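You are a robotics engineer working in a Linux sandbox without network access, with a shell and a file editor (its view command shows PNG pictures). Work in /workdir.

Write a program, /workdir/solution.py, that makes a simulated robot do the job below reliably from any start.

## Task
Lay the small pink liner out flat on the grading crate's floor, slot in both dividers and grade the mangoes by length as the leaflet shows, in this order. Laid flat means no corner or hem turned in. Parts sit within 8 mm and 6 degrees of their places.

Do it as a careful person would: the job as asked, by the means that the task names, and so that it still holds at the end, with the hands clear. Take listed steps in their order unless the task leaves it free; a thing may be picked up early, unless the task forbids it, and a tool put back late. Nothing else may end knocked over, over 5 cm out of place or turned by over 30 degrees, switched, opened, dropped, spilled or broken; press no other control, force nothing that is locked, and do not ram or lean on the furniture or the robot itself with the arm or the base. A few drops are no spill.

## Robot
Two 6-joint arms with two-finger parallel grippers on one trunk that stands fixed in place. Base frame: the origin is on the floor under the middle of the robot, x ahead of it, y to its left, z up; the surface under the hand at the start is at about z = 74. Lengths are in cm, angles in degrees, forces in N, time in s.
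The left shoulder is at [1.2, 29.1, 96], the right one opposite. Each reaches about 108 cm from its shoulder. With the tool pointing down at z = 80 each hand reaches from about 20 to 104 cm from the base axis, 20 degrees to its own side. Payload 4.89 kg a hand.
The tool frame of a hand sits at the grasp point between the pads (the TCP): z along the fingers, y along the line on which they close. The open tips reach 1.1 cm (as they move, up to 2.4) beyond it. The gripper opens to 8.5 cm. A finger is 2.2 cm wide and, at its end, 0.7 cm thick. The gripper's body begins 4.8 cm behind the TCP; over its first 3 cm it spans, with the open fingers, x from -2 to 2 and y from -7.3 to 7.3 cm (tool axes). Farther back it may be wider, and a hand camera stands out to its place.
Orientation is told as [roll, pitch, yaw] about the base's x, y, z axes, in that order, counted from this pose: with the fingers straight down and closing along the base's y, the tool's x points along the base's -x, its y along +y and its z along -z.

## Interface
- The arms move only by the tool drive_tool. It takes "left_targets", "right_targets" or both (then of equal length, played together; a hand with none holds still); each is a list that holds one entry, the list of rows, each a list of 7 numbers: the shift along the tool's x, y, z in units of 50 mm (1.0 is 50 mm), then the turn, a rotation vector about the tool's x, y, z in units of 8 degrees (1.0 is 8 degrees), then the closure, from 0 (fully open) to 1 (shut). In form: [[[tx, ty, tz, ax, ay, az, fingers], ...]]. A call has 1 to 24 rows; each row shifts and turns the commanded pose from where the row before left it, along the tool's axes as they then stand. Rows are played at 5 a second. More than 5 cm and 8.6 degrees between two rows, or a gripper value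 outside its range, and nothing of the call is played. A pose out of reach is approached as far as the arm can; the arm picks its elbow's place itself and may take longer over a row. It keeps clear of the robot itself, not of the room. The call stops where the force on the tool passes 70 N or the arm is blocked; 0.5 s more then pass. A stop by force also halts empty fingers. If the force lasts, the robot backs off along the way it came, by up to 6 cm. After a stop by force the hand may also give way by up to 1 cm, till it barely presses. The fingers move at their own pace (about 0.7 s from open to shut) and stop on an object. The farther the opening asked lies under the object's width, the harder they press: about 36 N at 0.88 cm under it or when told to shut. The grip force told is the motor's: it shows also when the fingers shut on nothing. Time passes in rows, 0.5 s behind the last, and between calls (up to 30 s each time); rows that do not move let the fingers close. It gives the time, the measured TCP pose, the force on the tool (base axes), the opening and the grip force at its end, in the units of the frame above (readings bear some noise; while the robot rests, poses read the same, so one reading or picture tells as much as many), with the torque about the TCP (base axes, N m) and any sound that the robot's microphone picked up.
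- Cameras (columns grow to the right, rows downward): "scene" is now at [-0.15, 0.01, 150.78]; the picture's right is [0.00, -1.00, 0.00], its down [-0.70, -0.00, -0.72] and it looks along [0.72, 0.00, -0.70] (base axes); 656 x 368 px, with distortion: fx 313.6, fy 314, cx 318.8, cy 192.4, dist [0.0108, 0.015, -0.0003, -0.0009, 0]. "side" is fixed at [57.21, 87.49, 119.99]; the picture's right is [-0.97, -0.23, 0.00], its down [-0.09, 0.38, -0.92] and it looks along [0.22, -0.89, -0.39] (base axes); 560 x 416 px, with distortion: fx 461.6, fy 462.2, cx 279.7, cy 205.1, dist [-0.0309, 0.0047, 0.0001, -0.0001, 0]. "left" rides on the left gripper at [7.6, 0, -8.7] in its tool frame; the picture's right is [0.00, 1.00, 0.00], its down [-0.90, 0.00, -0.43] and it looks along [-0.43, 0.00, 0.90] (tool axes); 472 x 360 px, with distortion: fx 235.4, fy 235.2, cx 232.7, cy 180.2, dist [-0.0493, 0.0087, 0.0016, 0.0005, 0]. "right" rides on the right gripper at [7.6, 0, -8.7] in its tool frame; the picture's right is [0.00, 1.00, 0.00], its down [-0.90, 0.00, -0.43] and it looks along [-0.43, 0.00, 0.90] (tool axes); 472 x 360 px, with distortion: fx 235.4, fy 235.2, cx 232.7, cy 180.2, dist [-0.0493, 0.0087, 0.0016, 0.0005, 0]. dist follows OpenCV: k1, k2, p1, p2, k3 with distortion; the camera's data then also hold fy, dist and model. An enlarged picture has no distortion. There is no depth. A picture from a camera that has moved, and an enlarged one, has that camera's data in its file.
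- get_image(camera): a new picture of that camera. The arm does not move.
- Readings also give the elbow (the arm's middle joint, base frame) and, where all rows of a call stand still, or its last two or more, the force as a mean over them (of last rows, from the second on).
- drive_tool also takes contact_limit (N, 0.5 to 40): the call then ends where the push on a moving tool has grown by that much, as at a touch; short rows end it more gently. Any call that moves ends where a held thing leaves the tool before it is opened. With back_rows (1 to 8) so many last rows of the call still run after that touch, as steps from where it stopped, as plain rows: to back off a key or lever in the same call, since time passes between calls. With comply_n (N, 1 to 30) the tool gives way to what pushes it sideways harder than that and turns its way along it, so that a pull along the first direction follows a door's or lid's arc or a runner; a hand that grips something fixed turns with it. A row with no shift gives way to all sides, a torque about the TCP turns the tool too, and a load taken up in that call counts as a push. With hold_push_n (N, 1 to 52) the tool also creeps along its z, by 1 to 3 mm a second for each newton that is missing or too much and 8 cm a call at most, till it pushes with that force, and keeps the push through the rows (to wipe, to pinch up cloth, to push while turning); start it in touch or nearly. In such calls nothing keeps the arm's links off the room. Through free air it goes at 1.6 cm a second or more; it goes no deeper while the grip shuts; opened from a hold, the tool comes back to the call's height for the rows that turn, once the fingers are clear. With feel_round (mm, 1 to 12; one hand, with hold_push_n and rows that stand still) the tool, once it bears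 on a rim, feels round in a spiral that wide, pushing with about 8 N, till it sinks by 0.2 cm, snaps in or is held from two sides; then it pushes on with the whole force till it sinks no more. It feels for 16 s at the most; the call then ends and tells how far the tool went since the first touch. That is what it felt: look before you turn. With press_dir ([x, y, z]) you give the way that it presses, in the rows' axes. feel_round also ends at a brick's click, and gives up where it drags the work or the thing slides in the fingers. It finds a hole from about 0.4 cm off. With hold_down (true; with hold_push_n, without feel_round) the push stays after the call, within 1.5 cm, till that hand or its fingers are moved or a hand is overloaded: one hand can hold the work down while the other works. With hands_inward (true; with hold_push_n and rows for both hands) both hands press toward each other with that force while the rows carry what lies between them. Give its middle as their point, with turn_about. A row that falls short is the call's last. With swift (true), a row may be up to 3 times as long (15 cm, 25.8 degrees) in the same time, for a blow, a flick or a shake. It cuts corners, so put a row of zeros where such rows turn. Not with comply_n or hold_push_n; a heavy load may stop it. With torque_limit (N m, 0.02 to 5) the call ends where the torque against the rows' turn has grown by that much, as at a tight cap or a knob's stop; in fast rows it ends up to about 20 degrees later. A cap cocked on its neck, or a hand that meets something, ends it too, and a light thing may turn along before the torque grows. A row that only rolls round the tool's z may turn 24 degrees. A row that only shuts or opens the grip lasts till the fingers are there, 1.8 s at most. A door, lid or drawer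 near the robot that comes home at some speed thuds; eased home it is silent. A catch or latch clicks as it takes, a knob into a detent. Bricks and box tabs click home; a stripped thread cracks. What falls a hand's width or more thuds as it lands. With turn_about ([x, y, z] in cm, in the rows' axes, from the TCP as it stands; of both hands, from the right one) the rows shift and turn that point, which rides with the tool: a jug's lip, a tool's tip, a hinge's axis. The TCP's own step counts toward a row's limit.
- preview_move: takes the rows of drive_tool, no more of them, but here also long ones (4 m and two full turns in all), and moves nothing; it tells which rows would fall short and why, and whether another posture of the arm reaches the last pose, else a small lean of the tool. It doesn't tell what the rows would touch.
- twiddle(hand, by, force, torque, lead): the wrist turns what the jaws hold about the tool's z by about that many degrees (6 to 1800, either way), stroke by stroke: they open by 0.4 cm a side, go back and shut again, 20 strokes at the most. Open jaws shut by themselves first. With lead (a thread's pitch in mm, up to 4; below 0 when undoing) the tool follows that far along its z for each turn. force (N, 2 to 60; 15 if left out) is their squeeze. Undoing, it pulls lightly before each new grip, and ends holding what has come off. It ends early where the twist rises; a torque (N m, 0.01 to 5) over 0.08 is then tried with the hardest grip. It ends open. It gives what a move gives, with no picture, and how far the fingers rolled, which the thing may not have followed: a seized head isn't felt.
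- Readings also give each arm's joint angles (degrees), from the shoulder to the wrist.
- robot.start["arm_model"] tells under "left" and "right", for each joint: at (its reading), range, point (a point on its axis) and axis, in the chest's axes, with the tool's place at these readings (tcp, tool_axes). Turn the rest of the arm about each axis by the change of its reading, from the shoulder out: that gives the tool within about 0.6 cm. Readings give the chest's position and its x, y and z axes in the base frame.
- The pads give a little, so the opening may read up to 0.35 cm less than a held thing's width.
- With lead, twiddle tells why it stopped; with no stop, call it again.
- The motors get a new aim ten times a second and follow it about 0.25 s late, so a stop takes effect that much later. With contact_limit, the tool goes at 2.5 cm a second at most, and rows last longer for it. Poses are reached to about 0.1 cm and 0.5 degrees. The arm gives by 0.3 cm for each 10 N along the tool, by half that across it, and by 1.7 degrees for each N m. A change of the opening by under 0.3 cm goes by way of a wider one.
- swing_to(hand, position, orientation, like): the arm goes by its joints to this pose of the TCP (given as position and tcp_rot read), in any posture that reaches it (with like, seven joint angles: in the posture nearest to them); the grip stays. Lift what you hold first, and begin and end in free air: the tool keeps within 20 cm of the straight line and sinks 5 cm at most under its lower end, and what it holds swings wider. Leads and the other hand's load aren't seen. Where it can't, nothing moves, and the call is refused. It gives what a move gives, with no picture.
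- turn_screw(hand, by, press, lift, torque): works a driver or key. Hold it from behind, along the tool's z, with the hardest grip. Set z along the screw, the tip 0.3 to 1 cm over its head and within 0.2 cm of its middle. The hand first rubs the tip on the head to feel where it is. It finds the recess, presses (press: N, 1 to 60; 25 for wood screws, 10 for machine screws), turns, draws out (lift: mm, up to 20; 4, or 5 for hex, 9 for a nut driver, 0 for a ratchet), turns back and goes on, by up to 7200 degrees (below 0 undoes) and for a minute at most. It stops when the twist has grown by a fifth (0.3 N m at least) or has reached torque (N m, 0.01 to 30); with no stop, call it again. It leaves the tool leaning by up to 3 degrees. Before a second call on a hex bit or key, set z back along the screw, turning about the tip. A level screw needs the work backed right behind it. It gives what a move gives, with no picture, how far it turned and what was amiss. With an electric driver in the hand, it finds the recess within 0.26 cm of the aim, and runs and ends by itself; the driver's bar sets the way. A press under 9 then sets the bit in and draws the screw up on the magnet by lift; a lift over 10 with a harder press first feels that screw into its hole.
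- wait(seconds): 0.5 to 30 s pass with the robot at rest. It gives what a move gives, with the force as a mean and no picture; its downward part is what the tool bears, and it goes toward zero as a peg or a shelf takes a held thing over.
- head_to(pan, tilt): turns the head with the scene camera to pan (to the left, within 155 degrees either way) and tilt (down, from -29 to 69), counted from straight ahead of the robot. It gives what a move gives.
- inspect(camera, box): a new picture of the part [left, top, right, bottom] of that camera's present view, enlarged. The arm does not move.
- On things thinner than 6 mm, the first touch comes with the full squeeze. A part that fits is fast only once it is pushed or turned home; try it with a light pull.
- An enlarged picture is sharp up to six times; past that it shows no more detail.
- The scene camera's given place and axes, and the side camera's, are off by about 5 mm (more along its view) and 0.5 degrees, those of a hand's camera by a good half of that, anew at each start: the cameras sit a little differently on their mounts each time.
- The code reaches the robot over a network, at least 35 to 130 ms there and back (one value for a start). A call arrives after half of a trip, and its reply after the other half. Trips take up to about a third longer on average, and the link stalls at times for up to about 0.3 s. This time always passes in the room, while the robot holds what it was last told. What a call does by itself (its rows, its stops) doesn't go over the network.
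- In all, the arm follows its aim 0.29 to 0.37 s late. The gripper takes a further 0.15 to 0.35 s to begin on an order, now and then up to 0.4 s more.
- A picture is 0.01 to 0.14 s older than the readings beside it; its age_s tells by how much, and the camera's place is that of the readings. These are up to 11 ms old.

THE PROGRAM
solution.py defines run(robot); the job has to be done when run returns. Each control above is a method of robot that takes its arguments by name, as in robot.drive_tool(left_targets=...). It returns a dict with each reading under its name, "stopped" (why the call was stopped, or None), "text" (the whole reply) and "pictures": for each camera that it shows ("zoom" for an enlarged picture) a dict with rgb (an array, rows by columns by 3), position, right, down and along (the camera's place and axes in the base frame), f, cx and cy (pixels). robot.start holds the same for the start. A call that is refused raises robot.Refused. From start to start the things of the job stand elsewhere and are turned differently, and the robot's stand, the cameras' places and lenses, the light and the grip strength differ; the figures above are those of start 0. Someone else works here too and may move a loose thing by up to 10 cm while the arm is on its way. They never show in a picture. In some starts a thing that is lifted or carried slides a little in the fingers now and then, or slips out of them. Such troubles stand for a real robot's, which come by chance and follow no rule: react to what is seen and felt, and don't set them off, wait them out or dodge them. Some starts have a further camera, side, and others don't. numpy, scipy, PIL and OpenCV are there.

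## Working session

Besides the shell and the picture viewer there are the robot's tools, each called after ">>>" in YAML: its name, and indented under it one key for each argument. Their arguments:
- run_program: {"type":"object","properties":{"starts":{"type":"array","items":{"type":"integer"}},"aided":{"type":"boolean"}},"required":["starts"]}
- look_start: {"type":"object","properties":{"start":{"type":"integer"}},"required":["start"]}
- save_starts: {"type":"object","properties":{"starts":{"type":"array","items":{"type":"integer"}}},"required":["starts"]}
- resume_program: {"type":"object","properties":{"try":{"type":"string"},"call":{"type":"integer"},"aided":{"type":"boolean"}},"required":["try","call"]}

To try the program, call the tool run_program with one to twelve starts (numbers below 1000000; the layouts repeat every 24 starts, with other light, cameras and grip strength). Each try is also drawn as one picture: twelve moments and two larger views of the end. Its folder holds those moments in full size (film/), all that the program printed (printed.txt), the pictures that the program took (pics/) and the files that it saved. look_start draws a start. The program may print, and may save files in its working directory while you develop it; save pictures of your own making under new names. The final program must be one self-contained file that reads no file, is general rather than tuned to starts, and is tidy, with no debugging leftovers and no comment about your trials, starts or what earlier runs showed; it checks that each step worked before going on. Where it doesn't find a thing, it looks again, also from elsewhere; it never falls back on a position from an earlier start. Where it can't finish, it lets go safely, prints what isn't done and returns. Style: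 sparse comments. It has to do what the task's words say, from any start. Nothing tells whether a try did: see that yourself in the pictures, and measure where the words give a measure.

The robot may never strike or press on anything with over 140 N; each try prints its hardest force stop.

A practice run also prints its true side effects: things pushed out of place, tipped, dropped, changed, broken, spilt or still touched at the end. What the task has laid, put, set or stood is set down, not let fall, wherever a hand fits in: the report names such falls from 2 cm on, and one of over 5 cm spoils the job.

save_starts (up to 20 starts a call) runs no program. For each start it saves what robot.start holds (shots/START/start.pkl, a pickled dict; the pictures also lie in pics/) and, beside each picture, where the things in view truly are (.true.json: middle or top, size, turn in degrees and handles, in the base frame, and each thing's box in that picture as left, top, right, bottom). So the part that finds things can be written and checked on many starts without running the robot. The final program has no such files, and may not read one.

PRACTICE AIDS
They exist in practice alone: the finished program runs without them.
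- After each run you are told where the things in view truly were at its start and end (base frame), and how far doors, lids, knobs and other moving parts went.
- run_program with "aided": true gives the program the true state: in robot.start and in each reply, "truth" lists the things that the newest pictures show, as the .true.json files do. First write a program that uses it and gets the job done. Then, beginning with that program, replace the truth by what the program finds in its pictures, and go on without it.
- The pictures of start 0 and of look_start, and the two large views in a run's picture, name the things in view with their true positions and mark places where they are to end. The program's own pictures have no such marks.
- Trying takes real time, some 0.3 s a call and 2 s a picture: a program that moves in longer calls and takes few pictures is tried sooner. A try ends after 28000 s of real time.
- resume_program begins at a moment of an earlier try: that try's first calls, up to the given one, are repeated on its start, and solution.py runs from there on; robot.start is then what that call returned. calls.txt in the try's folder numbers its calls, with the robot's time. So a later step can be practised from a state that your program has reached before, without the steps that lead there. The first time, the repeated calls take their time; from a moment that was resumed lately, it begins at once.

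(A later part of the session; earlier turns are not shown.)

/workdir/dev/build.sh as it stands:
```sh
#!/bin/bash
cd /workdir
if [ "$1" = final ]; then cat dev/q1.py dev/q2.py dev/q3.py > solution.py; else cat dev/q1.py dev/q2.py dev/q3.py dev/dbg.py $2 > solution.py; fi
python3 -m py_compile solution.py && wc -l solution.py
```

```bash
cd /workdir; cat dev/q3.py
```

```text
# ---------------------------------------------------------------- the job

def crosswise(crate):
    """Hand yaws that lay the crate's length across the picture."""
    yaw = wrap(yaw_of(crate) + 90, 180)
    return (yaw,) if abs(yaw) < 60 else (yaw, yaw + 180)


class Job:
    def __init__(self, robot):
        self.arms = Arms(robot)
        self.eyes = Eyes(robot, self.arms)
        self.scene = Scene()

    # ---- the crate

    def locate_crate(self, hand, guesses=()):
        """A view from above the crate, and the crate's pose in it."""
        for guess in chain(guesses, self.eyes.sightings(CRATE_PATCH)):
            for distance in (43, 46):
                view = self.eyes.look(hand, place(at_height(guess, FLOOR), (0, 0, 0)), distance, crosswise(guess))
                found = see_crate(view, at_height(guess, 0))
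                if found is not None and agree(found, guess, 3, 10):
                    return view, found
                guess = guess if found is None else found
        raise Trouble('the crate cannot be found')

    def orient_crate(self, views, crate):
        return max((crate, crate @ level(yaw=180)), key=lambda pose: sum(rib_contrast(view, pose) for view in views))

    def measure_crate(self):
        """Find the empty crate, and set the hand cameras right by the holes in its floor."""
        for distance in (30, 34, 37):
            view, crate = self.locate_crate('right')
            middle, views = place(crate, FLOOR * UP), [('right', view)]
            for hand, yaw, farther in (('right', 75, 0), ('right', -60, 0), ('left', -75, 0), ('left', 0, 6)):
                views.append((hand, self.eyes.look(hand, middle, distance + farther, (yaw,))))
            result = calibrate(views, crate)
            if result:
                crate, self.eyes.mounts = result
                self.scene.crate = self.orient_crate([view for _, view in views], crate)
                return
        raise Trouble("the crate's floor cannot be measured")

    def follow_crate(self, found):
        if not agree(found, self.scene.crate, 0.3, 0.7):
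            self.scene.move_crate(facing(found, yaw_of(self.scene.crate)))

    def check_crate(self, hand='right'):
        view, found = self.locate_crate(hand, [self.scene.crate])
        self.follow_crate(found)
        return view

    # ---- the liner

    def find_liner(self, guesses=()):
        """A view of the liner lying flat on the table, and its pose there."""
        for guess in chain(guesses, self.eyes.sightings(LINER_PATCH)):
            for nearer in (9, 12):
                view = self.eyes.look('left', guess[:3, 3] - (nearer, 0, 0), 29 + nearer)
                sheet = see_flat_liner(view, guess)
                if sheet is not None:
                    return view, facing(sheet, 0)
        raise Trouble('the liner is not found lying flat')

    def slide(self, hand, sheet, goal):
        """Press on the middle of the sheet with both fingertips and slide it to the goal."""
        arms, yaw = self.arms, wrap(yaw_of(sheet), 90)
        on_sheet = tool(sheet[:3, 3], yaw=yaw)
        if not arms.travel(hand, shifted(on_sheet, 10 * UP), FULL_OPENING):
            return
        there = fit(self.eyes.view(hand), LINER_SHAPE, sheet, 2.5)
        if there.support < 0.2 or apart(there.pose, sheet) > 1.5:
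            return
        if arms.touch(hand, on_sheet, 2) < 2:
            end = tool((*goal[:2, 3], arms.pose(hand)[2, 3]), yaw=yaw + wrap(yaw_of(goal) - yaw_of(sheet)))
            arms.move(hand, (None, None, 2), (end, None, 4), (None, None, 2), step=1.0, turn=3, hold_push_n=3)
        arms.back_out(hand, 4)

    def scoop(self, sheet):
        """Take the hem that overhangs the table between the pads and lift the sheet; True if it hangs there."""
        arms, hem = self.arms, sheet @ level(-LINER[0] / 2)

        def jaws(x, z, tilt=47):
            return hem @ tool((x, 0, z), -tilt, 0, 90)

        closing = [(jaws(4 - 2.3 * k, 1 + 1.6 * k), 7 * (1 - k)) for k in np.linspace(0.1, 1, 10)]
        if (arms.travel('left', jaws(2, 14, 20), 7.0) and arms.move('left', jaws(0.2, 6), jaws(0.2, 1))
                and arms.move('left', jaws(4, 1), step=1.0) and arms.move('left', *closing, (None, 0, 3))
                and arms.holds('left') and arms.move('left', jaws(4, 12), jaws(10, 24, 40), jaws(16, 44, 35), step=2.0)):
            return arms.holds('left')
        arms.grip('left', 7.0)
        arms.move('left', shifted(arms.pose('left'), (-5, 0, 3)), step=2.0)
        return False

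    def pick_up_liner(self):
        edge, known = None, []
        for _ in range(7):
            view, sheet = self.find_liner(known)
            known = [sheet]
            edge = see_table_edge(view, sheet) if edge is None else edge
            if edge is None:
                known = [sheet @ level(-4)]
                continue
            overhanging = edge @ level(LINER[0] / 2 - 6.0, local(edge, sheet[:3, 3])[1])
            if not agree(sheet, overhanging, 1.0, 5):
                self.slide('left', sheet, overhanging)
                known = [overhanging @ level(3)]
            elif self.scoop(sheet):
                return
        raise Trouble('the liner cannot be picked up')

    def spread_liner(self):
        """Land the hanging sheet's free end at the crate's far end and lay it down backward."""
        arms = self.arms
        lane = facing(at_height(self.scene.crate, FLOOR), -45)

        def over(x, z, tilt, y=0.0):
            return lane @ tool((x, y, z), -tilt, 0, 90)

        arms.make_room('left')
        if arms.move('left', over(-9, 43, 37, -1), (None, None, 3), step=2.0, turn=4):
            arms.move('left', over(-4, 35.5, 37, -1), over(0, 30.5, 37, -1), over(-8, 28, 40, -1),
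                      over(-14, 24, 44, -0.5), over(-15.5, 19, 50), over(-11.8, 12.8, 55), step=1.2)
        arms.move('left', (over(-11.8, 12.8, 48), 2.5, 3), (over(-11.8, 12.8, 30), 6.0, 4),
                  (over(-12.2, 13, 0), FULL_OPENING), (None, None, 2), over(-12.2, 18, 0), step=1.0, turn=4)

    def centre_liner(self):
        for shift, turn in ((0.3, 1.0), (0.4, 1.5), (0.5, 2.0), (0.6, 3.0)):
            view = self.check_crate()
            goal = at_height(self.scene.crate, FLOOR)
            sheet = see_flat_liner(view, goal)
            if sheet is not None and agree(sheet, goal, shift, turn):
                return True
            if sheet is not None:
                self.slide('right', sheet, goal)
        return False

    def lay_liner(self):
        self.measure_crate()
        self.pick_up_liner()
        self.check_crate()
        self.spread_liner()
        if not self.centre_liner():
            raise Trouble('the liner does not lie flat in the crate')

    # ---- the dividers

    def find_spare_dividers(self):
        scene = self.scene
        wanted = len(SLOTS) - len(scene.slotted)
        for guess in chain(scene.spare[:1], self.eyes.sightings(HOLDER_PATCH, scene.crate)):
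            for aside in (4, -7, 7):
                found = see_spare_dividers(self.eyes.look('left', guess[:3, 3] + (0, aside, 0), 34), scene)
                if len(found) >= wanted:
                    scene.spare = sorted(found[:wanted], key=lambda pose: apart(pose, scene.crate))
                    return
        raise Trouble('a divider cannot be found standing')

    def see_grasp(self, hand, grasp):
        """How the divider really sits in the hand, as the other hand's camera shows it."""
        expected = self.arms.pose(hand) @ np.linalg.inv(grasp)
        guesses = [expected @ level(x, 0, z) for x, z in product((0, -3, 3), (0, -2))]
        for distance, slant in ((32, 0.6), (36, 1.0), (28, 0.8)):
            view = self.eyes.look_sideways(OTHER[hand], expected[:3, 3], distance, slant)
            rough = best_fit(view, DIVIDER_FACE, guesses, reach=2.0, free=(0, 2, 4))
            found = fit(view, DIVIDER_FACE + DIVIDER_WINDOWS, rough.pose, 0.7, free=(0, 2, 4))
            if found.support > 0.4:
                return np.linalg.inv(found.pose) @ self.arms.pose(hand)
        return grasp

    def take_divider(self, source, hop):
        arms, hand, taking = self.arms, hop.hand, source @ hop.grasp
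        arms.make_room(hand)
        if not arms.travel(hand, shifted(taking, 5 * UP), DIVIDER_OPENING):
            return False
        if arms.touch(hand, taking, 5, step=1.0) < 0.6:
            arms.grip(hand, 0)
            if arms.holds(hand) and arms.move(hand, at_height(source, CLEAR) @ hop.grasp, step=1.5):
                return True
            arms.grip(hand, DIVIDER_OPENING)
        arms.back_out(hand)
        return False

    def insert_divider(self, hop, slot):
        """Lower the held divider into its slot and let go just above its seat: pressing would shift the liner."""
        arms, hand, grasp = self.arms, hop.hand, hop.grasp
        for tries_left in reversed(range(4)):
            goal = facing(self.scene.slot(slot), yaw_of(hop.goal))
            above = at_height(goal, CLEAR)
            shown = facing(level(*above[:3, 3]), yaw_of(arms.pose(hand) @ np.linalg.inv(grasp)))
            arms.travel(hand, (above if abs(wrap(yaw_of(above), 180)) < 30 else shown) @ grasp, step=3)
            if not arms.holds(hand):
                break
            grasp = self.see_grasp(hand, grasp)
            arms.travel(hand, above @ grasp, step=3)
            if arms.touch(hand, shifted(goal, 0.25 * UP) @ grasp, 4) < 0.4 or not arms.holds(hand) or not tries_left:
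                break
            # A jammed divider is rocked free, or it would take the crate up with it.
            stuck = arms.pose(hand)
            rocking = [(shifted(rocked(stuck, 3 * (-1) ** k), 0.25 * k * UP), None, 2) for k in range(2, 11)]
            arms.move(hand, *rocking, at_height(stuck, (above @ grasp)[2, 3] + 2), step=1.5)
            self.check_crate(OTHER[hand])
            arms.make_room(hand)
        arms.grip(hand, DIVIDER_OPENING)
        arms.back_out(hand, 8)

    def slot_dividers(self):
        scene = self.scene
        far, near = sorted(SLOTS, key=lambda x: -apart(scene.slot(x), level(*SHOULDER['left'])))
        for _ in range(7):
            view = self.check_crate()
            scene.slotted = [x for x in SLOTS if slot_filled(view, scene.slot(x))]
            if len(scene.slotted) == len(SLOTS):
                scene.spare = []
                return
            if near in scene.slotted:
                source, slot, scene.slotted = scene.slot(near), far, []
                hop = divider_hop(scene, 'right', source, slot)
            else:
                self.find_spare_dividers()
                source, slot = scene.spare.pop(0), far
                hop = divider_hop(scene, 'left', source, slot)
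                # Where the far slot is beyond the left arm, the right one takes the divider on from the near slot.
                if far in scene.slotted or hop.value < -1.7:
                    slot, hop = near, divider_hop(scene, 'left', source, near)
            if not np.isfinite(hop.value):
                raise Trouble('a divider or its slot is out of reach')
            if self.take_divider(source, hop):
                self.insert_divider(hop, slot)
        raise Trouble('a divider does not go into its slot')

    # ---- the mangoes

    def note_mangoes(self, view, bay=None):
        scene = self.scene
        seen = see_mangoes(view, scene, bay)
        unseen = [mango for mango in scene.mangoes
                  if scene.bay_of(mango.pose) is not bay or not plain_to_see(view, mango, scene)]
        scene.mangoes = seen + [mango for mango in unseen if all(apart(mango.pose, other.pose) > 3.5 for other in seen)]

    def look_into_bay(self, grade):
        scene, yaw = self.scene, yaw_of(self.scene.crate)
        view = self.eyes.look('right', scene.berth(grade, 0)[:3, 3], 28, (yaw, yaw + 180))
        rim = fit(view, CRATE_SHAPE, scene.crate, 1.0)
        if rim.support < 0.25 or not agree(rim.pose, scene.crate, 0.5, 1.2):
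            self.check_crate()
            yaw = yaw_of(scene.crate)
            view = self.eyes.look('right', scene.berth(grade, 0)[:3, 3], 28, (yaw, yaw + 180))
        self.note_mangoes(view, grade)

    def look_at(self, pose, distance=28):
        if self.scene.in_crate(pose):
            self.look_into_bay(self.scene.bay_of(pose))
        else:
            hand, target = 'right' if pose[1, 3] < 15 else 'left', at_height(pose, FLOOR + 2)[:3, 3]
            self.note_mangoes(self.eyes.look(hand, target, distance, (0, 150, -150)))

    def find_mangoes(self, likely=()):
        """Look at the likely places, then wherever something netted shows, till all mangoes are known."""
        scene = self.scene
        guesses = chain(likely, self.eyes.sightings(MANGO_PATCH, scene.crate), (scene.berth(grade, 0) for grade in GRADES))
        while any(len(scene.of(grade)) < len(ROWS) for grade in GRADES):
            guess = next(guesses, None)
            if guess is None:
                raise Trouble('a mango cannot be found')
            misgraded = any(len(scene.of(grade)) > len(ROWS) for grade in GRADES)
            if misgraded or scene.in_crate(guess) or all(apart(guess, mango.pose) > 4 for mango in scene.mangoes):
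                self.look_at(guess, 32)

    def take_mango(self, mango, hop, opening):
        arms, hand, taking = self.arms, hop.hand, mango.pose @ hop.grasp
        arms.make_room(hand)
        if not arms.travel(hand, shifted(taking, 9 * way_out(taking)), opening):
            return False
        there = fit(self.eyes.view(hand), mango_shape(mango.grade, mango.side), mango.pose)
        if there.support < 0.2 or not agree(there.pose, mango.pose, 0.9, 12):
            return False
        if arms.touch(hand, taking, 4, step=1.0) < 0.5 and arms.grip_softly(hand, mango.grade.pinch):
            return True
        self.release(hand, opening)
        return False

    def release(self, hand, opening):
        self.arms.grip(hand, opening)
        self.arms.back_out(hand)

    def set_down(self, hand, putting):
        """Carry the held mango to a tool pose; False if it is lost or meets something on the way down."""
        arms, here = self.arms, self.arms.pose(hand)
        if apart(here, putting) < 5 and abs(here[2, 3] - putting[2, 3]) < 1 and here[:3, 0] @ putting[:3, 0] > 0.95:
            there = arms.move(hand, shifted(here, UP), shifted(putting, UP), step=1.0)
        else:
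            there = arms.move(hand, shifted(here, 3 * UP), step=1.5) and arms.travel(hand, raised(hand, putting), step=3)
        return there and arms.holds(hand) and arms.touch(hand, shifted(putting, -0.3 * UP), 5) < 1.4

    def carry_mango(self, mango, hop, planner):
        """True if the mango was let go at the hop's goal; if that is blocked, it is put back."""
        arms, hand, source = self.arms, hop.hand, mango.pose
        if not self.take_mango(mango, hop, planner.opening(source)):
            return False
        for goal, landing in ((hop.goal, planner.landing(hop.goal)), (source, source)):
            if arms.holds(hand) and self.set_down(hand, landing @ hop.grasp):
                self.release(hand, planner.opening(goal))
                mango.pose = goal
                return goal is hop.goal
        arms.let_go(hand)
        return False

    def fill_bay(self, grade):
        scene, setbacks = self.scene, 0
        for _ in range(16):
            moves = next_moves(scene, grade)
            if not moves:
                return
            mango, row = max(moves, key=lambda move: MangoPlanner(scene, move[0], setbacks).plan(move[1]).value)
            likely = [mango.pose]
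            if not scene.in_crate(mango.pose):
                self.look_at(mango.pose)
                mango = next((other for other in scene.of(grade) if apart(other.pose, mango.pose) < 2), None)
            if mango:
                planner = MangoPlanner(scene, mango, setbacks)
                hop = planner.plan(row)
                if not np.isfinite(hop.value):
                    raise Trouble(f'a {grade.name} mango cannot be gripped or brought to its place')
                setbacks = 0 if self.carry_mango(mango, hop, planner) else setbacks + 1
                likely.insert(0, self.arms.pose(hop.hand))
                if setbacks:
                    self.check_crate()
                self.look_at(mango.pose)
            self.find_mangoes(likely)
        raise Trouble(f'the {grade.name} mangoes do not come to lie in their places')

    def grade_mangoes(self):
        scene = self.scene
        self.find_mangoes()
        between = {tuple((a.pose[:2, 3] + b.pose[:2, 3]) / 2) for a, b in product(scene.mangoes, repeat=2)}
        scene.spots = [spot for spot in sorted(between) if reachable('right', tool((*spot, CLEAR)))]
        for grade in GRADES:
            self.fill_bay(grade)
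        for grade in GRADES:
            self.look_into_bay(grade)
            self.find_mangoes()
            self.fill_bay(grade)


def run(robot):
    job = Job(robot)
    steps = [('laying the liner', job.lay_liner), ('slotting in the dividers', job.slot_dividers),
             ('grading the mangoes', job.grade_mangoes)]
    try:
        while steps:
            steps[0][1]()
            steps.pop(0)
    except (Trouble, robot.Refused) as trouble:
        print(f'Not done: {", ".join(name for name, _ in steps)} ({trouble}).')
    for hand in SHOULDER:
        job.arms.let_go(hand)
    for hand in SHOULDER:
        job.arms.rest(hand)
```

```bash
cd /workdir; dev/build.sh final; cat dev/q1.py
```

```text
1270 solution.py
"""Line the grading crate, slot in its two dividers and grade nine mangoes by length.

Lengths are in cm, angles in degrees; poses are 4x4 matrices in the base frame.
The crate's own x runs from the bay of the long mangoes to that of the short ones.
"""
from dataclasses import dataclass, field
from itertools import chain, product

import cv2
import numpy as np
from scipy.optimize import least_squares
from scipy.spatial.transform import Rotation

TABLE, FLOOR, RIM = 74.0, 74.8, 85.0
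LINER = (33.0, 21.0)
DIVIDER = (23.6, 0.4, 9.4)
SLOTS = (-3.85, 7.9)
IN_HOLDER, SEATED = 79.1, 79.55
ROWS = (-7.5, 7.7, 0.1)

FULL_OPENING = 8.54
DIVIDER_OPENING = 2.4
SPAN = 80.6
CLEAR = RIM + 7.0
CAMERA = np.array([7.6, 0.0, -8.7])
DOWN = np.diag([-1.0, 1.0, -1.0])
UP = np.array([0.0, 0.0, 1.0])
SHOULDER = {'left': np.array([6.0, 42.0, 96.0]), 'right': np.array([6.0, -42.0, 96.0])}
REST = {'left': (56.0, 48.0, 105.0), 'right': (52.0, -50.0, 105.0)}
OTHER = {'left': 'right', 'right': 'left'}


@dataclass(frozen=True)
class Grade:
    name: str
    length: float
    width: float
    height: float
    middle: float  # height of its middle as it lies
    nod: float     # how far its stem end dips as it lies
    heel: tuple    # roll, pitch and yaw to set it down with, so that it rocks little
    drift: float   # how far it tends to roll sideways when let go
    pinch: float   # opening that holds it without a bruise
    bay: float


GRADES = (Grade('long', 12.2, 5.8, 5.3, middle=2.5, nod=0, heel=(-3, 0.5, 0), drift=-0.22, pinch=4.96, bay=-10.85),
          Grade('medium', 10.2, 5.3, 4.9, middle=2.3, nod=0, heel=(-3, 0.5, 0.5), drift=-0.18, pinch=4.53, bay=2.0),
          Grade('short', 8.3, 4.8, 4.5, middle=2.1, nod=7, heel=(2.4, 1.8, 1.4), drift=0.1, pinch=4.14, bay=12.9))


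@dataclass(eq=False)
class Mango:
    grade: Grade
    pose: np.ndarray
    side: int = 1


class Trouble(Exception):
    """A step cannot be finished."""


# ---------------------------------------------------------------- geometry

def turned(axes, angles):
    return Rotation.from_euler(axes, angles, degrees=True).as_matrix()


def frame(position=(0, 0, 0), rotation=np.eye(3)):
    pose = np.eye(4)
    pose[:3, :3], pose[:3, 3] = rotation, position
    return pose


def level(x=0.0, y=0.0, z=0.0, yaw=0.0):
    return frame((x, y, z), turned('z', yaw))


def tool(position, roll=0.0, pitch=0.0, yaw=0.0):
    return frame(position, turned('xyz', (roll, pitch, yaw)) @ DOWN)


def shifted(pose, by):
    return frame(pose[:3, 3] + by, pose[:3, :3])


def at_height(pose, z):
    return shifted(pose, (z - pose[2, 3]) * UP)


def rocked(pose, angle):
    """A tool pose turned about the line on which the fingers close."""
    return pose @ frame(rotation=turned('y', angle))


def place(pose, points):
    return np.asarray(points) @ pose[:3, :3].T + pose[:3, 3]


def local(pose, points):
    return (np.asarray(points) - pose[:3, 3]) @ pose[:3, :3]


def wrap(angle, period=360.0):
    return (angle + period / 2) % period - period / 2


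def yaw_of(pose):
    return np.degrees(np.arctan2(pose[1, 0], pose[0, 0]))


def facing(pose, yaw):
    """The pose, turned half round if that brings it nearer to the yaw."""
    return pose if abs(wrap(yaw_of(pose) - yaw)) <= 90 else pose @ level(yaw=180)


def apart(a, b):
    return np.hypot(*(a[:2, 3] - b[:2, 3]))


def agree(a, b, shift, turn):
    return apart(a, b) < shift and abs(wrap(yaw_of(a) - yaw_of(b))) < turn


def unit(v):
    return v / np.linalg.norm(v, axis=-1, keepdims=True)


def box(length, width, height=0.0):
    return np.array(list(product((-0.5, 0.5), repeat=3))) * (length, width, height)


# ---------------------------------------------------------------- reach

def arm_state(hand, poses):
    """Shoulder-to-wrist distance, heading of the arm and angle of the last joint."""
    axis = poses[..., :3, 2]
    wrist = poses[..., :3, 3] - 24.21 * axis - SHOULDER[hand]
    offset = np.arcsin(np.minimum(1.0, 13.35 / np.hypot(wrist[..., 0], wrist[..., 1])))
    heading = np.arctan2(wrist[..., 1], wrist[..., 0]) + np.sign(SHOULDER[hand][1]) * offset
    cos, sin = np.cos(heading), np.sin(heading)
    link = unit(np.cross(axis, np.stack([-sin, cos, 0 * sin], -1)))
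    joint = wrist - 10.0 * link
    span = np.hypot(joint[..., 0] * cos + joint[..., 1] * sin, joint[..., 2])
    last = np.arctan2(-(poses[..., :3, 1] * link).sum(-1), -(poses[..., :3, 0] * link).sum(-1))
    return span, np.degrees(heading), np.degrees(last)


def reachable(hand, poses):
    span, _, last = arm_state(hand, poses)
    across = -np.sign(SHOULDER[hand][1]) * poses[..., 1, 3]
    return (span < SPAN) & (np.abs(last) < 170) & (across < 27)


def homeward(hand, point):
    return unit((SHOULDER[hand] - point) * (1, 1, 0))


def raised(hand, pose):
    """The pose at travelling height, drawn in toward the shoulder if it is out of reach there."""
    pose = at_height(pose, max(pose[2, 3], CLEAR))
    return shifted(pose, 1.1 * max(0.0, arm_state(hand, pose)[0] - SPAN) * homeward(hand, pose[:3, 3]))


def leaning(position, lean, twist):
    """Tool pose turned about the vertical and then leant over by a horizontal rotation vector."""
    return frame(position, Rotation.from_rotvec((*lean, 0), degrees=True).as_matrix() @ turned('z', twist) @ DOWN)


def unwound(hand, pose):
    """Position, lean and twist of a tool pose, the twist within the wrist's own range."""
    lean = np.cross(pose[:3, 2], UP)[:2]
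    lean = lean * np.degrees(np.arccos(min(1.0, -pose[2, 2]))) / max(np.linalg.norm(lean), 1e-9)
    twist = yaw_of(DOWN @ leaning((0, 0, 0), lean, 0)[:3, :3].T @ pose[:3, :3] @ DOWN)
    _, heading, last = arm_state(hand, pose)
    return np.r_[pose[:3, 3], lean, heading + last + wrap(twist - heading - last)]


def view_pose(hand, target, distance, yaws, back, least_lean=0):
    """A reachable pose that aims the hand's camera at the target, leaning back no more than it must."""
    for lean, yaw in product(range(least_lean, 70, 3), yaws):
        tipped = Rotation.from_rotvec(lean * np.cross(UP, back), degrees=True).as_matrix()
        rotation = tipped @ turned('yz', (12, yaw)) @ DOWN
        pose = frame(target + distance * tipped @ UP - rotation @ CAMERA, rotation)
        pose = at_height(pose, max(pose[2, 3], CLEAR - 1))
        if reachable(hand, pose):
            return pose
    return None


# ---------------------------------------------------------------- clearance

def fingertip(opening):
    """How far the fingers reach beyond the tool point."""
    return np.sqrt(5.75 ** 2 - (opening / 2 - 0.57) ** 2) - 3.3


def finger_outline(opening):
    """Half depth, y and z along the outside of a finger, from its tip to its knuckle."""
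    pad, tip, shut = opening / 2, fingertip(opening), 1 - opening / FULL_OPENING
    finger = [(1.1, pad + out, tip - up) for out, up in ((0, 0), (0.75, 0), (1.0, 1), (1.3, 2))]
    finger += [(1.5, pad + 2.1, tip - 3.5)]
    joint, knuckle = (1.9, pad + 3.15, tip - 4.8), (1.9, 6.8 - 0.7 * shut ** 2, 2.4 * shut - 9.2)
    return np.vstack([finger, np.linspace(joint, knuckle, 4)])


def hand_points(opening):
    points = [(k * half, side * y, z) for half, y, z in finger_outline(opening)
              for k in (-1, 0, 1) for side in (-1, 1)]
    points += [(3.75 * np.cos(a), 3.75 * np.sin(a), z)
               for a in np.linspace(0, 2 * np.pi, 16, endpoint=False) for z in (-7, -10)]
    points += list(product((-5.9, -4.8, 6.3, 7.4, 8.5, 9.5), (-1.4, 1.4), (-8.4,)))
    points += list(product((-5.9, 9.5), (-1.4, 1.4), (-10, -12)))
    return np.array(points)


def rounded_distance(x, y, half_x, half_y, radius):
    dx, dy = np.abs(x) - half_x + radius, np.abs(y) - half_y + radius
    return np.hypot(np.maximum(dx, 0), np.maximum(dy, 0)) + np.minimum(np.maximum(dx, dy), 0) - radius


def crate_distance(crate, points):
    x, y, z = np.moveaxis(local(crate, points), -1, 0)
    flare = 0.07 * (np.minimum(z, RIM) - RIM)
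    inside = rounded_distance(x, y, 18.4 + flare, 12.7 + flare, 2.9)
    outside = rounded_distance(x, y, 20.2, 14.5, 4.4)
    side, above = np.maximum(-inside, outside), z - RIM
    wall = np.hypot(np.maximum(side, 0), np.maximum(above, 0)) + np.minimum(np.maximum(side, above), 0)
    return np.minimum(wall, np.maximum(outside, z - FLOOR))


def divider_distance(pose, points):
    d = np.abs(local(pose, points)) - np.array(DIVIDER) / 2 - (0, 0.25, 0)
    return np.linalg.norm(np.maximum(d, 0), axis=-1) + np.minimum(d.max(-1), 0)


def mango_distance(mango, points):
    grade = mango.grade
    x, y, z = np.moveaxis(local(mango.pose, points), -1, 0)
    x = np.maximum(np.abs(x) - (grade.length - grade.width) / 2, 0)
    return np.sqrt(x ** 2 + y ** 2 + z ** 2) - grade.width / 2


@dataclass
class Scene:
    """What is known to stand on the table."""
    crate: np.ndarray = None
    slotted: list = field(default_factory=list)
    spare: list = field(default_factory=list)
    mangoes: list = field(default_factory=list)
    spots: list = field(default_factory=list)

    def slot(self, x):
        return self.crate @ level(x, 0, SEATED, 90)

    def berth(self, grade, row):
        return self.crate @ level(grade.bay, row, FLOOR + grade.middle)

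    def in_crate(self, pose):
        x, y, _ = local(self.crate, pose[:3, 3])
        return abs(x) < 20.2 and abs(y) < 14.5

    def bay_of(self, pose):
        """The grade whose bay the pose lies in, or None."""
        return GRADES[np.searchsorted(SLOTS, local(self.crate, pose[:3, 3])[0])] if self.in_crate(pose) else None

    def of(self, grade):
        return [mango for mango in self.mangoes if mango.grade is grade]

    def move_crate(self, pose):
        for mango in self.mangoes:
            if self.in_crate(mango.pose):
                mango.pose = pose @ np.linalg.inv(self.crate) @ mango.pose
        self.crate = pose

    def around(self, pose, without=None):
        """The part of the scene that a hand at the pose could touch."""
        return Scene(self.crate, [x for x in self.slotted if apart(self.slot(x), pose) < 29],
                     [divider for divider in self.spare if apart(divider, pose) < 29],
                     [mango for mango in self.mangoes if mango is not without and apart(mango.pose, pose) < 19])

    def distance(self, points):
        found = [points[..., 2] - TABLE, crate_distance(self.crate, points)]
        found += [divider_distance(pose, points) for pose in chain(map(self.slot, self.slotted), self.spare)]
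        found += [mango_distance(mango, points) for mango in self.mangoes]
        return np.min(found, axis=0)


def way_out(poses):
    """Upward direction that keeps the open pads sliding in their own plane."""
    across = poses[..., :3, 1]
    return unit(UP - across[..., 2:] * across)


def clearances(hand, poses, opening, scene, top):
    """Least gap around the open hand at each pose and on its way up to the top; -1 where out of reach."""
    above = poses.copy()
    above[:, 2, 3] = top
    gaps = np.where(reachable(hand, poses) & reachable(hand, above), np.inf, -1.0)
    shape, outward = hand_points(opening), way_out(poses)
    for lift, along in ((0, UP), (2, outward), (4.5, outward), (2.5, UP), (5, UP)):
        live = gaps > -0.3
        if live.any():
            origins = (poses[:, :3, 3] + lift * along)[live]
            points = shape @ poses[live, :3, :3].transpose(0, 2, 1) + origins[:, None]
            gaps[live] = np.minimum(gaps[live], scene.distance(points).min(1))
    return gaps


# ---------------------------------------------------------------- planning

@dataclass
class Hop:
    """One pick and place; the grasp is the tool's pose in the carried thing's frame."""
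    value: float
    hand: str
    grasp: np.ndarray
    goal: np.ndarray


def best_of(options):
    return max(options, key=lambda hop: hop.value)


def best_hop(hand, grasps, costs, gaps, source, goal):
    wrist = np.abs(arm_state(hand, source @ grasps)[2]) + np.abs(arm_state(hand, goal @ grasps)[2])
    values = np.minimum(gaps, 0.5) + 4 * np.minimum(gaps - 0.25, 0) - 0.75 - costs - 0.0003 * wrist
    values[gaps <= -0.3] = -np.inf
    return Hop(values.max(), hand, grasps[values.argmax()], goal)


def divider_hop(scene, hand, source, slot):
    options = list(product((0, 180), range(-25, 26, 5), range(-4, 5)))
    grasps = np.array([frame((along, 0, DIVIDER[2] / 2 - 0.4), turned('yz', (pitch, flip)) @ DOWN)
                       for flip, pitch, along in options])
    costs = np.array([0.006 * abs(pitch) + 0.04 * abs(along) for _, pitch, along in options])
    taking, *putting = [clearances(hand, pose @ grasps, DIVIDER_OPENING, scene, CLEAR + 4.5)
                        for pose in (source, scene.slot(slot), scene.slot(slot) @ level(yaw=180))]
    return best_of(best_hop(hand, grasps, costs, np.minimum(taking, gaps), source, scene.slot(slot) @ level(yaw=turn))
                   for gaps, turn in zip(putting, (0, 180)))


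class MangoPlanner:
    """Finds how to bring a mango to its row, by way of the bay's middle or a free spot if need be."""

    def __init__(self, scene, mango, setbacks=0):
        self.scene, self.mango, self.known = scene, mango, {}
        options = [option for option in product((0, 180), range(-24, 25, 4), range(-54, 55, 6), (1.4, 1.0, 0.6))
                   if abs(option[1]) + abs(option[2]) < 64]
        flip, roll, pitch, depth = np.transpose(options)
        self.grasps = np.tile(np.eye(4), (len(options), 1, 1))
        self.grasps[:, :3, :3] = turned('yxz', np.c_[pitch, roll, flip]) @ DOWN
        self.grasps[:, :3, 3] = (depth - fingertip(mango.grade.width - 0.3))[:, None] * self.grasps[:, :3, 2]
        self.costs = 0.004 * (np.abs(roll) + np.abs(pitch)) + 0.15 * (1.4 - depth) ** 2
        self.costs += 0.2 * setbacks * np.random.default_rng(setbacks).random(len(options))

    def opening(self, pose):
        return self.mango.grade.width + (0.5 if self.scene.in_crate(pose) else 0.9)

    def landing(self, pose):
        grade = self.mango.grade
        return pose @ frame((0, -grade.drift, 0), turned('xyz', grade.heel))

    def gaps(self, hand, pose):
        key = hand, pose.tobytes()
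            top = CLEAR if self.scene.in_crate(pose) else RIM
            self.known[key] = clearances(hand, pose @ self.grasps, self.opening(pose),
                                         self.scene.around(pose, self.mango), top)

    def first_hop(self, *goals):
        """The first of the hops through these poses, valued for them all."""
        hops = []
        for source, goal in zip((self.mango.pose, *goals), goals):
            gaps = {hand: np.minimum(self.gaps(hand, source), self.gaps(hand, self.landing(goal))) for hand in SHOULDER}
            hops.append(best_of(best_hop(hand, self.grasps, self.costs + 0.05 * (hand == 'left'), gaps[hand], source, goal)
                                for hand in SHOULDER))
        hops[0].value = sum(hop.value for hop in hops)
        return hops[0]

    def room(self, pose):
        grade = self.mango.grade
        spine = np.outer(np.linspace(-0.5, 0.5, 5), (grade.length - grade.width, 0, 0))
        others = self.scene.around(pose, self.mango)
        return others.distance(place(at_height(pose, FLOOR + 4), spine)).min() - grade.width / 2

    def free_spots(self):
        for turn in (0, 60, -60, 120, -120):
            poses = [level(*spot, TABLE + self.mango.grade.middle, yaw_of(self.mango.pose) + turn)
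                     for spot in self.scene.spots]
            yield from (pose for pose in sorted(poses, key=self.room)[-2:] if self.room(pose) > 0.6)

    def plan(self, row):
        """The next hop toward a row, or out of the way if there is no row."""
        hops = [Hop(-np.inf, 'right', None, None)]
        if row is None:
            hop = best_of(hops + [self.first_hop(spot) for spot in self.free_spots()])
            hop.value -= 2
            return hop
        goal, stage = (self.scene.berth(self.mango.grade, y) for y in (row, 0.55 * row))
        ways = [(goal,), (stage, goal)] if abs(row) > 1 and apart(self.mango.pose, stage) > 1.5 else [(goal,)]
        ways = [way for way in ways if min(map(self.room, way)) > 0]
        hops += [self.first_hop(*way) for way in ways]
        if best_of(hops).value < -0.9:
            hops += [self.first_hop(spot, *way) for spot, way in product(self.free_spots(), ways)]
        return best_of(hops)


def next_moves(scene, grade):
    """(mango, row) pairs to choose from for this grade's bay; none when it is filled."""
    inside = [mango for mango in scene.of(grade) if scene.in_crate(mango.pose)]
    outside = [mango for mango in scene.of(grade) if mango not in inside]
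    shift, turn = (0.52, 4.0) if outside else (0.6, 4.4)
    sitting = {mango: row for mango, row in product(inside, ROWS)
               if agree(mango.pose, scene.berth(grade, row), shift, turn)}
    rows = [row for row in ROWS if row not in sitting.values()]
    # The side rows go first, while the hand has room to lean over the middle.
    rows = [row for row in rows if abs(row) > 1] or rows
    moves = list(product([mango for mango in inside if mango not in sitting] or outside, rows))
    return moves and moves + [(mango, None) for mango in inside if abs(sitting.get(mango, 0)) < 1]


# ---------------------------------------------------------------- arms

class Arms:
    def __init__(self, robot):
        self.robot, self.state = robot, robot.start
        self.asked = {hand: min(self.width(hand), FULL_OPENING) for hand in SHOULDER}

    def pose(self, hand):
        return tool(self.state[hand + '_position'], *self.state[hand + '_tcp_rot'])

    def width(self, hand):
        return self.state[hand + '_gripper_width']

    def squeeze(self, hand):
        return self.state[hand + '_gripper_force']

    def holds(self, hand):
        return self.squeeze(hand) > 1.5 and self.width(hand) > 0.08

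    def miss(self, hand, goal):
        return np.linalg.norm(self.pose(hand)[:3, 3] - goal[:3, 3])

    def stations(self, hand, way, step, turn):
        here, opening, stations = self.pose(hand), self.asked[hand], []
        for leg in way:
            goal, wanted, least = (*leg, 1)[:3] if isinstance(leg, tuple) else (leg, None, 1)
            goal = here if goal is None else goal
            opening = opening if wanted is None else wanted
            start, end = unwound(hand, here), unwound(hand, goal)
            count = max(least, np.linalg.norm((end - start)[:3]) / step, np.linalg.norm((end - start)[3:]) / turn)
            stations += [(leaning(v[:3], v[3:5], v[5]), opening)
                         for v in np.linspace(start, end, int(np.ceil(count)) + 1)[1:]]
            here = goal
        return stations

    def move(self, hand, *way, step=4.0, turn=6.5, **limits):
        """Follow poses or (pose, opening[, least rows]), where None keeps; True unless the arm was stopped."""
        stations = self.stations(hand, way, step, turn)
        for first in range(0, len(stations), 24):
            here, rows = self.pose(hand), []
            for pose, opening in stations[first:first + 24]:
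                change = np.linalg.inv(here) @ pose
                shift, spin = change[:3, 3], Rotation.from_matrix(change[:3, :3]).as_rotvec(degrees=True)
                if np.linalg.norm(shift) > 4.99 or np.linalg.norm(spin) > 8.5:
                    return False
                rows.append([float(v) for v in (*shift / 5, *spin / 8, np.clip(1 - opening / FULL_OPENING, 0, 1))])
                here = pose
            self.state = self.robot.drive_tool(**{hand + '_targets': [rows]}, **limits)
            self.asked[hand] = opening
            if self.state['stopped']:
                return False
        return True

    def travel(self, hand, goal, opening=None, step=4.0):
        """Go up, across and down to a pose; True if it was reached."""
        here = self.pose(hand)
        way = [raised(hand, here)] if here[2, 3] < CLEAR - 1.5 else []
        if not self.move(hand, *way, (raised(hand, goal), opening), (goal, None, 2), step=step):
            return False
        if self.miss(hand, goal) > 0.3:
            self.move(hand, (goal, None, 2))
        return self.miss(hand, goal) < 1.0

    def touch(self, hand, goal, force, step=0.5):
        """Move toward a pose till something is felt; gives the way that is left."""
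        self.move(hand, goal, step=step, contact_limit=force)
        return self.miss(hand, goal)

    def grip(self, hand, opening):
        self.move(hand, (None, opening, 2))

    def grip_softly(self, hand, pinch):
        """Close slowly on a tender thing, just enough to carry it; False if nothing is there."""
        here, openings = self.pose(hand), pinch + np.linspace(1.1, -0.8, 20)
        for stage in np.split(openings, (12, 16)):
            # The wrist rocks a little, since in still rows such small steps would go by way of a wider opening.
            self.move(hand, *((rocked(here, 1.2 * (k % 2)), opening) for k, opening in enumerate(stage, 1)))
            if self.squeeze(hand) > 3.5:
                break
        return self.holds(hand)

    def back_out(self, hand, by=5.0):
        here = self.pose(hand)
        self.move(hand, shifted(here, by * way_out(here)), step=1.5)

    def rest(self, hand):
        if self.miss(hand, tool(REST[hand])) > 1.0:
            self.travel(hand, tool(REST[hand]))

    def make_room(self, hand):
        """Take the other arm away, unless it is well out on its own side."""
        if -45 < self.pose(OTHER[hand])[1, 3] < 28:
            self.rest(OTHER[hand])

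    def let_go(self, hand):
        """Lower whatever the hand holds till it bears, and open."""
        if self.holds(hand):
            self.touch(hand, at_height(self.pose(hand), TABLE + 2.5), 3)
            self.grip(hand, min(self.width(hand) + 1.5, FULL_OPENING))
            self.back_out(hand)
```

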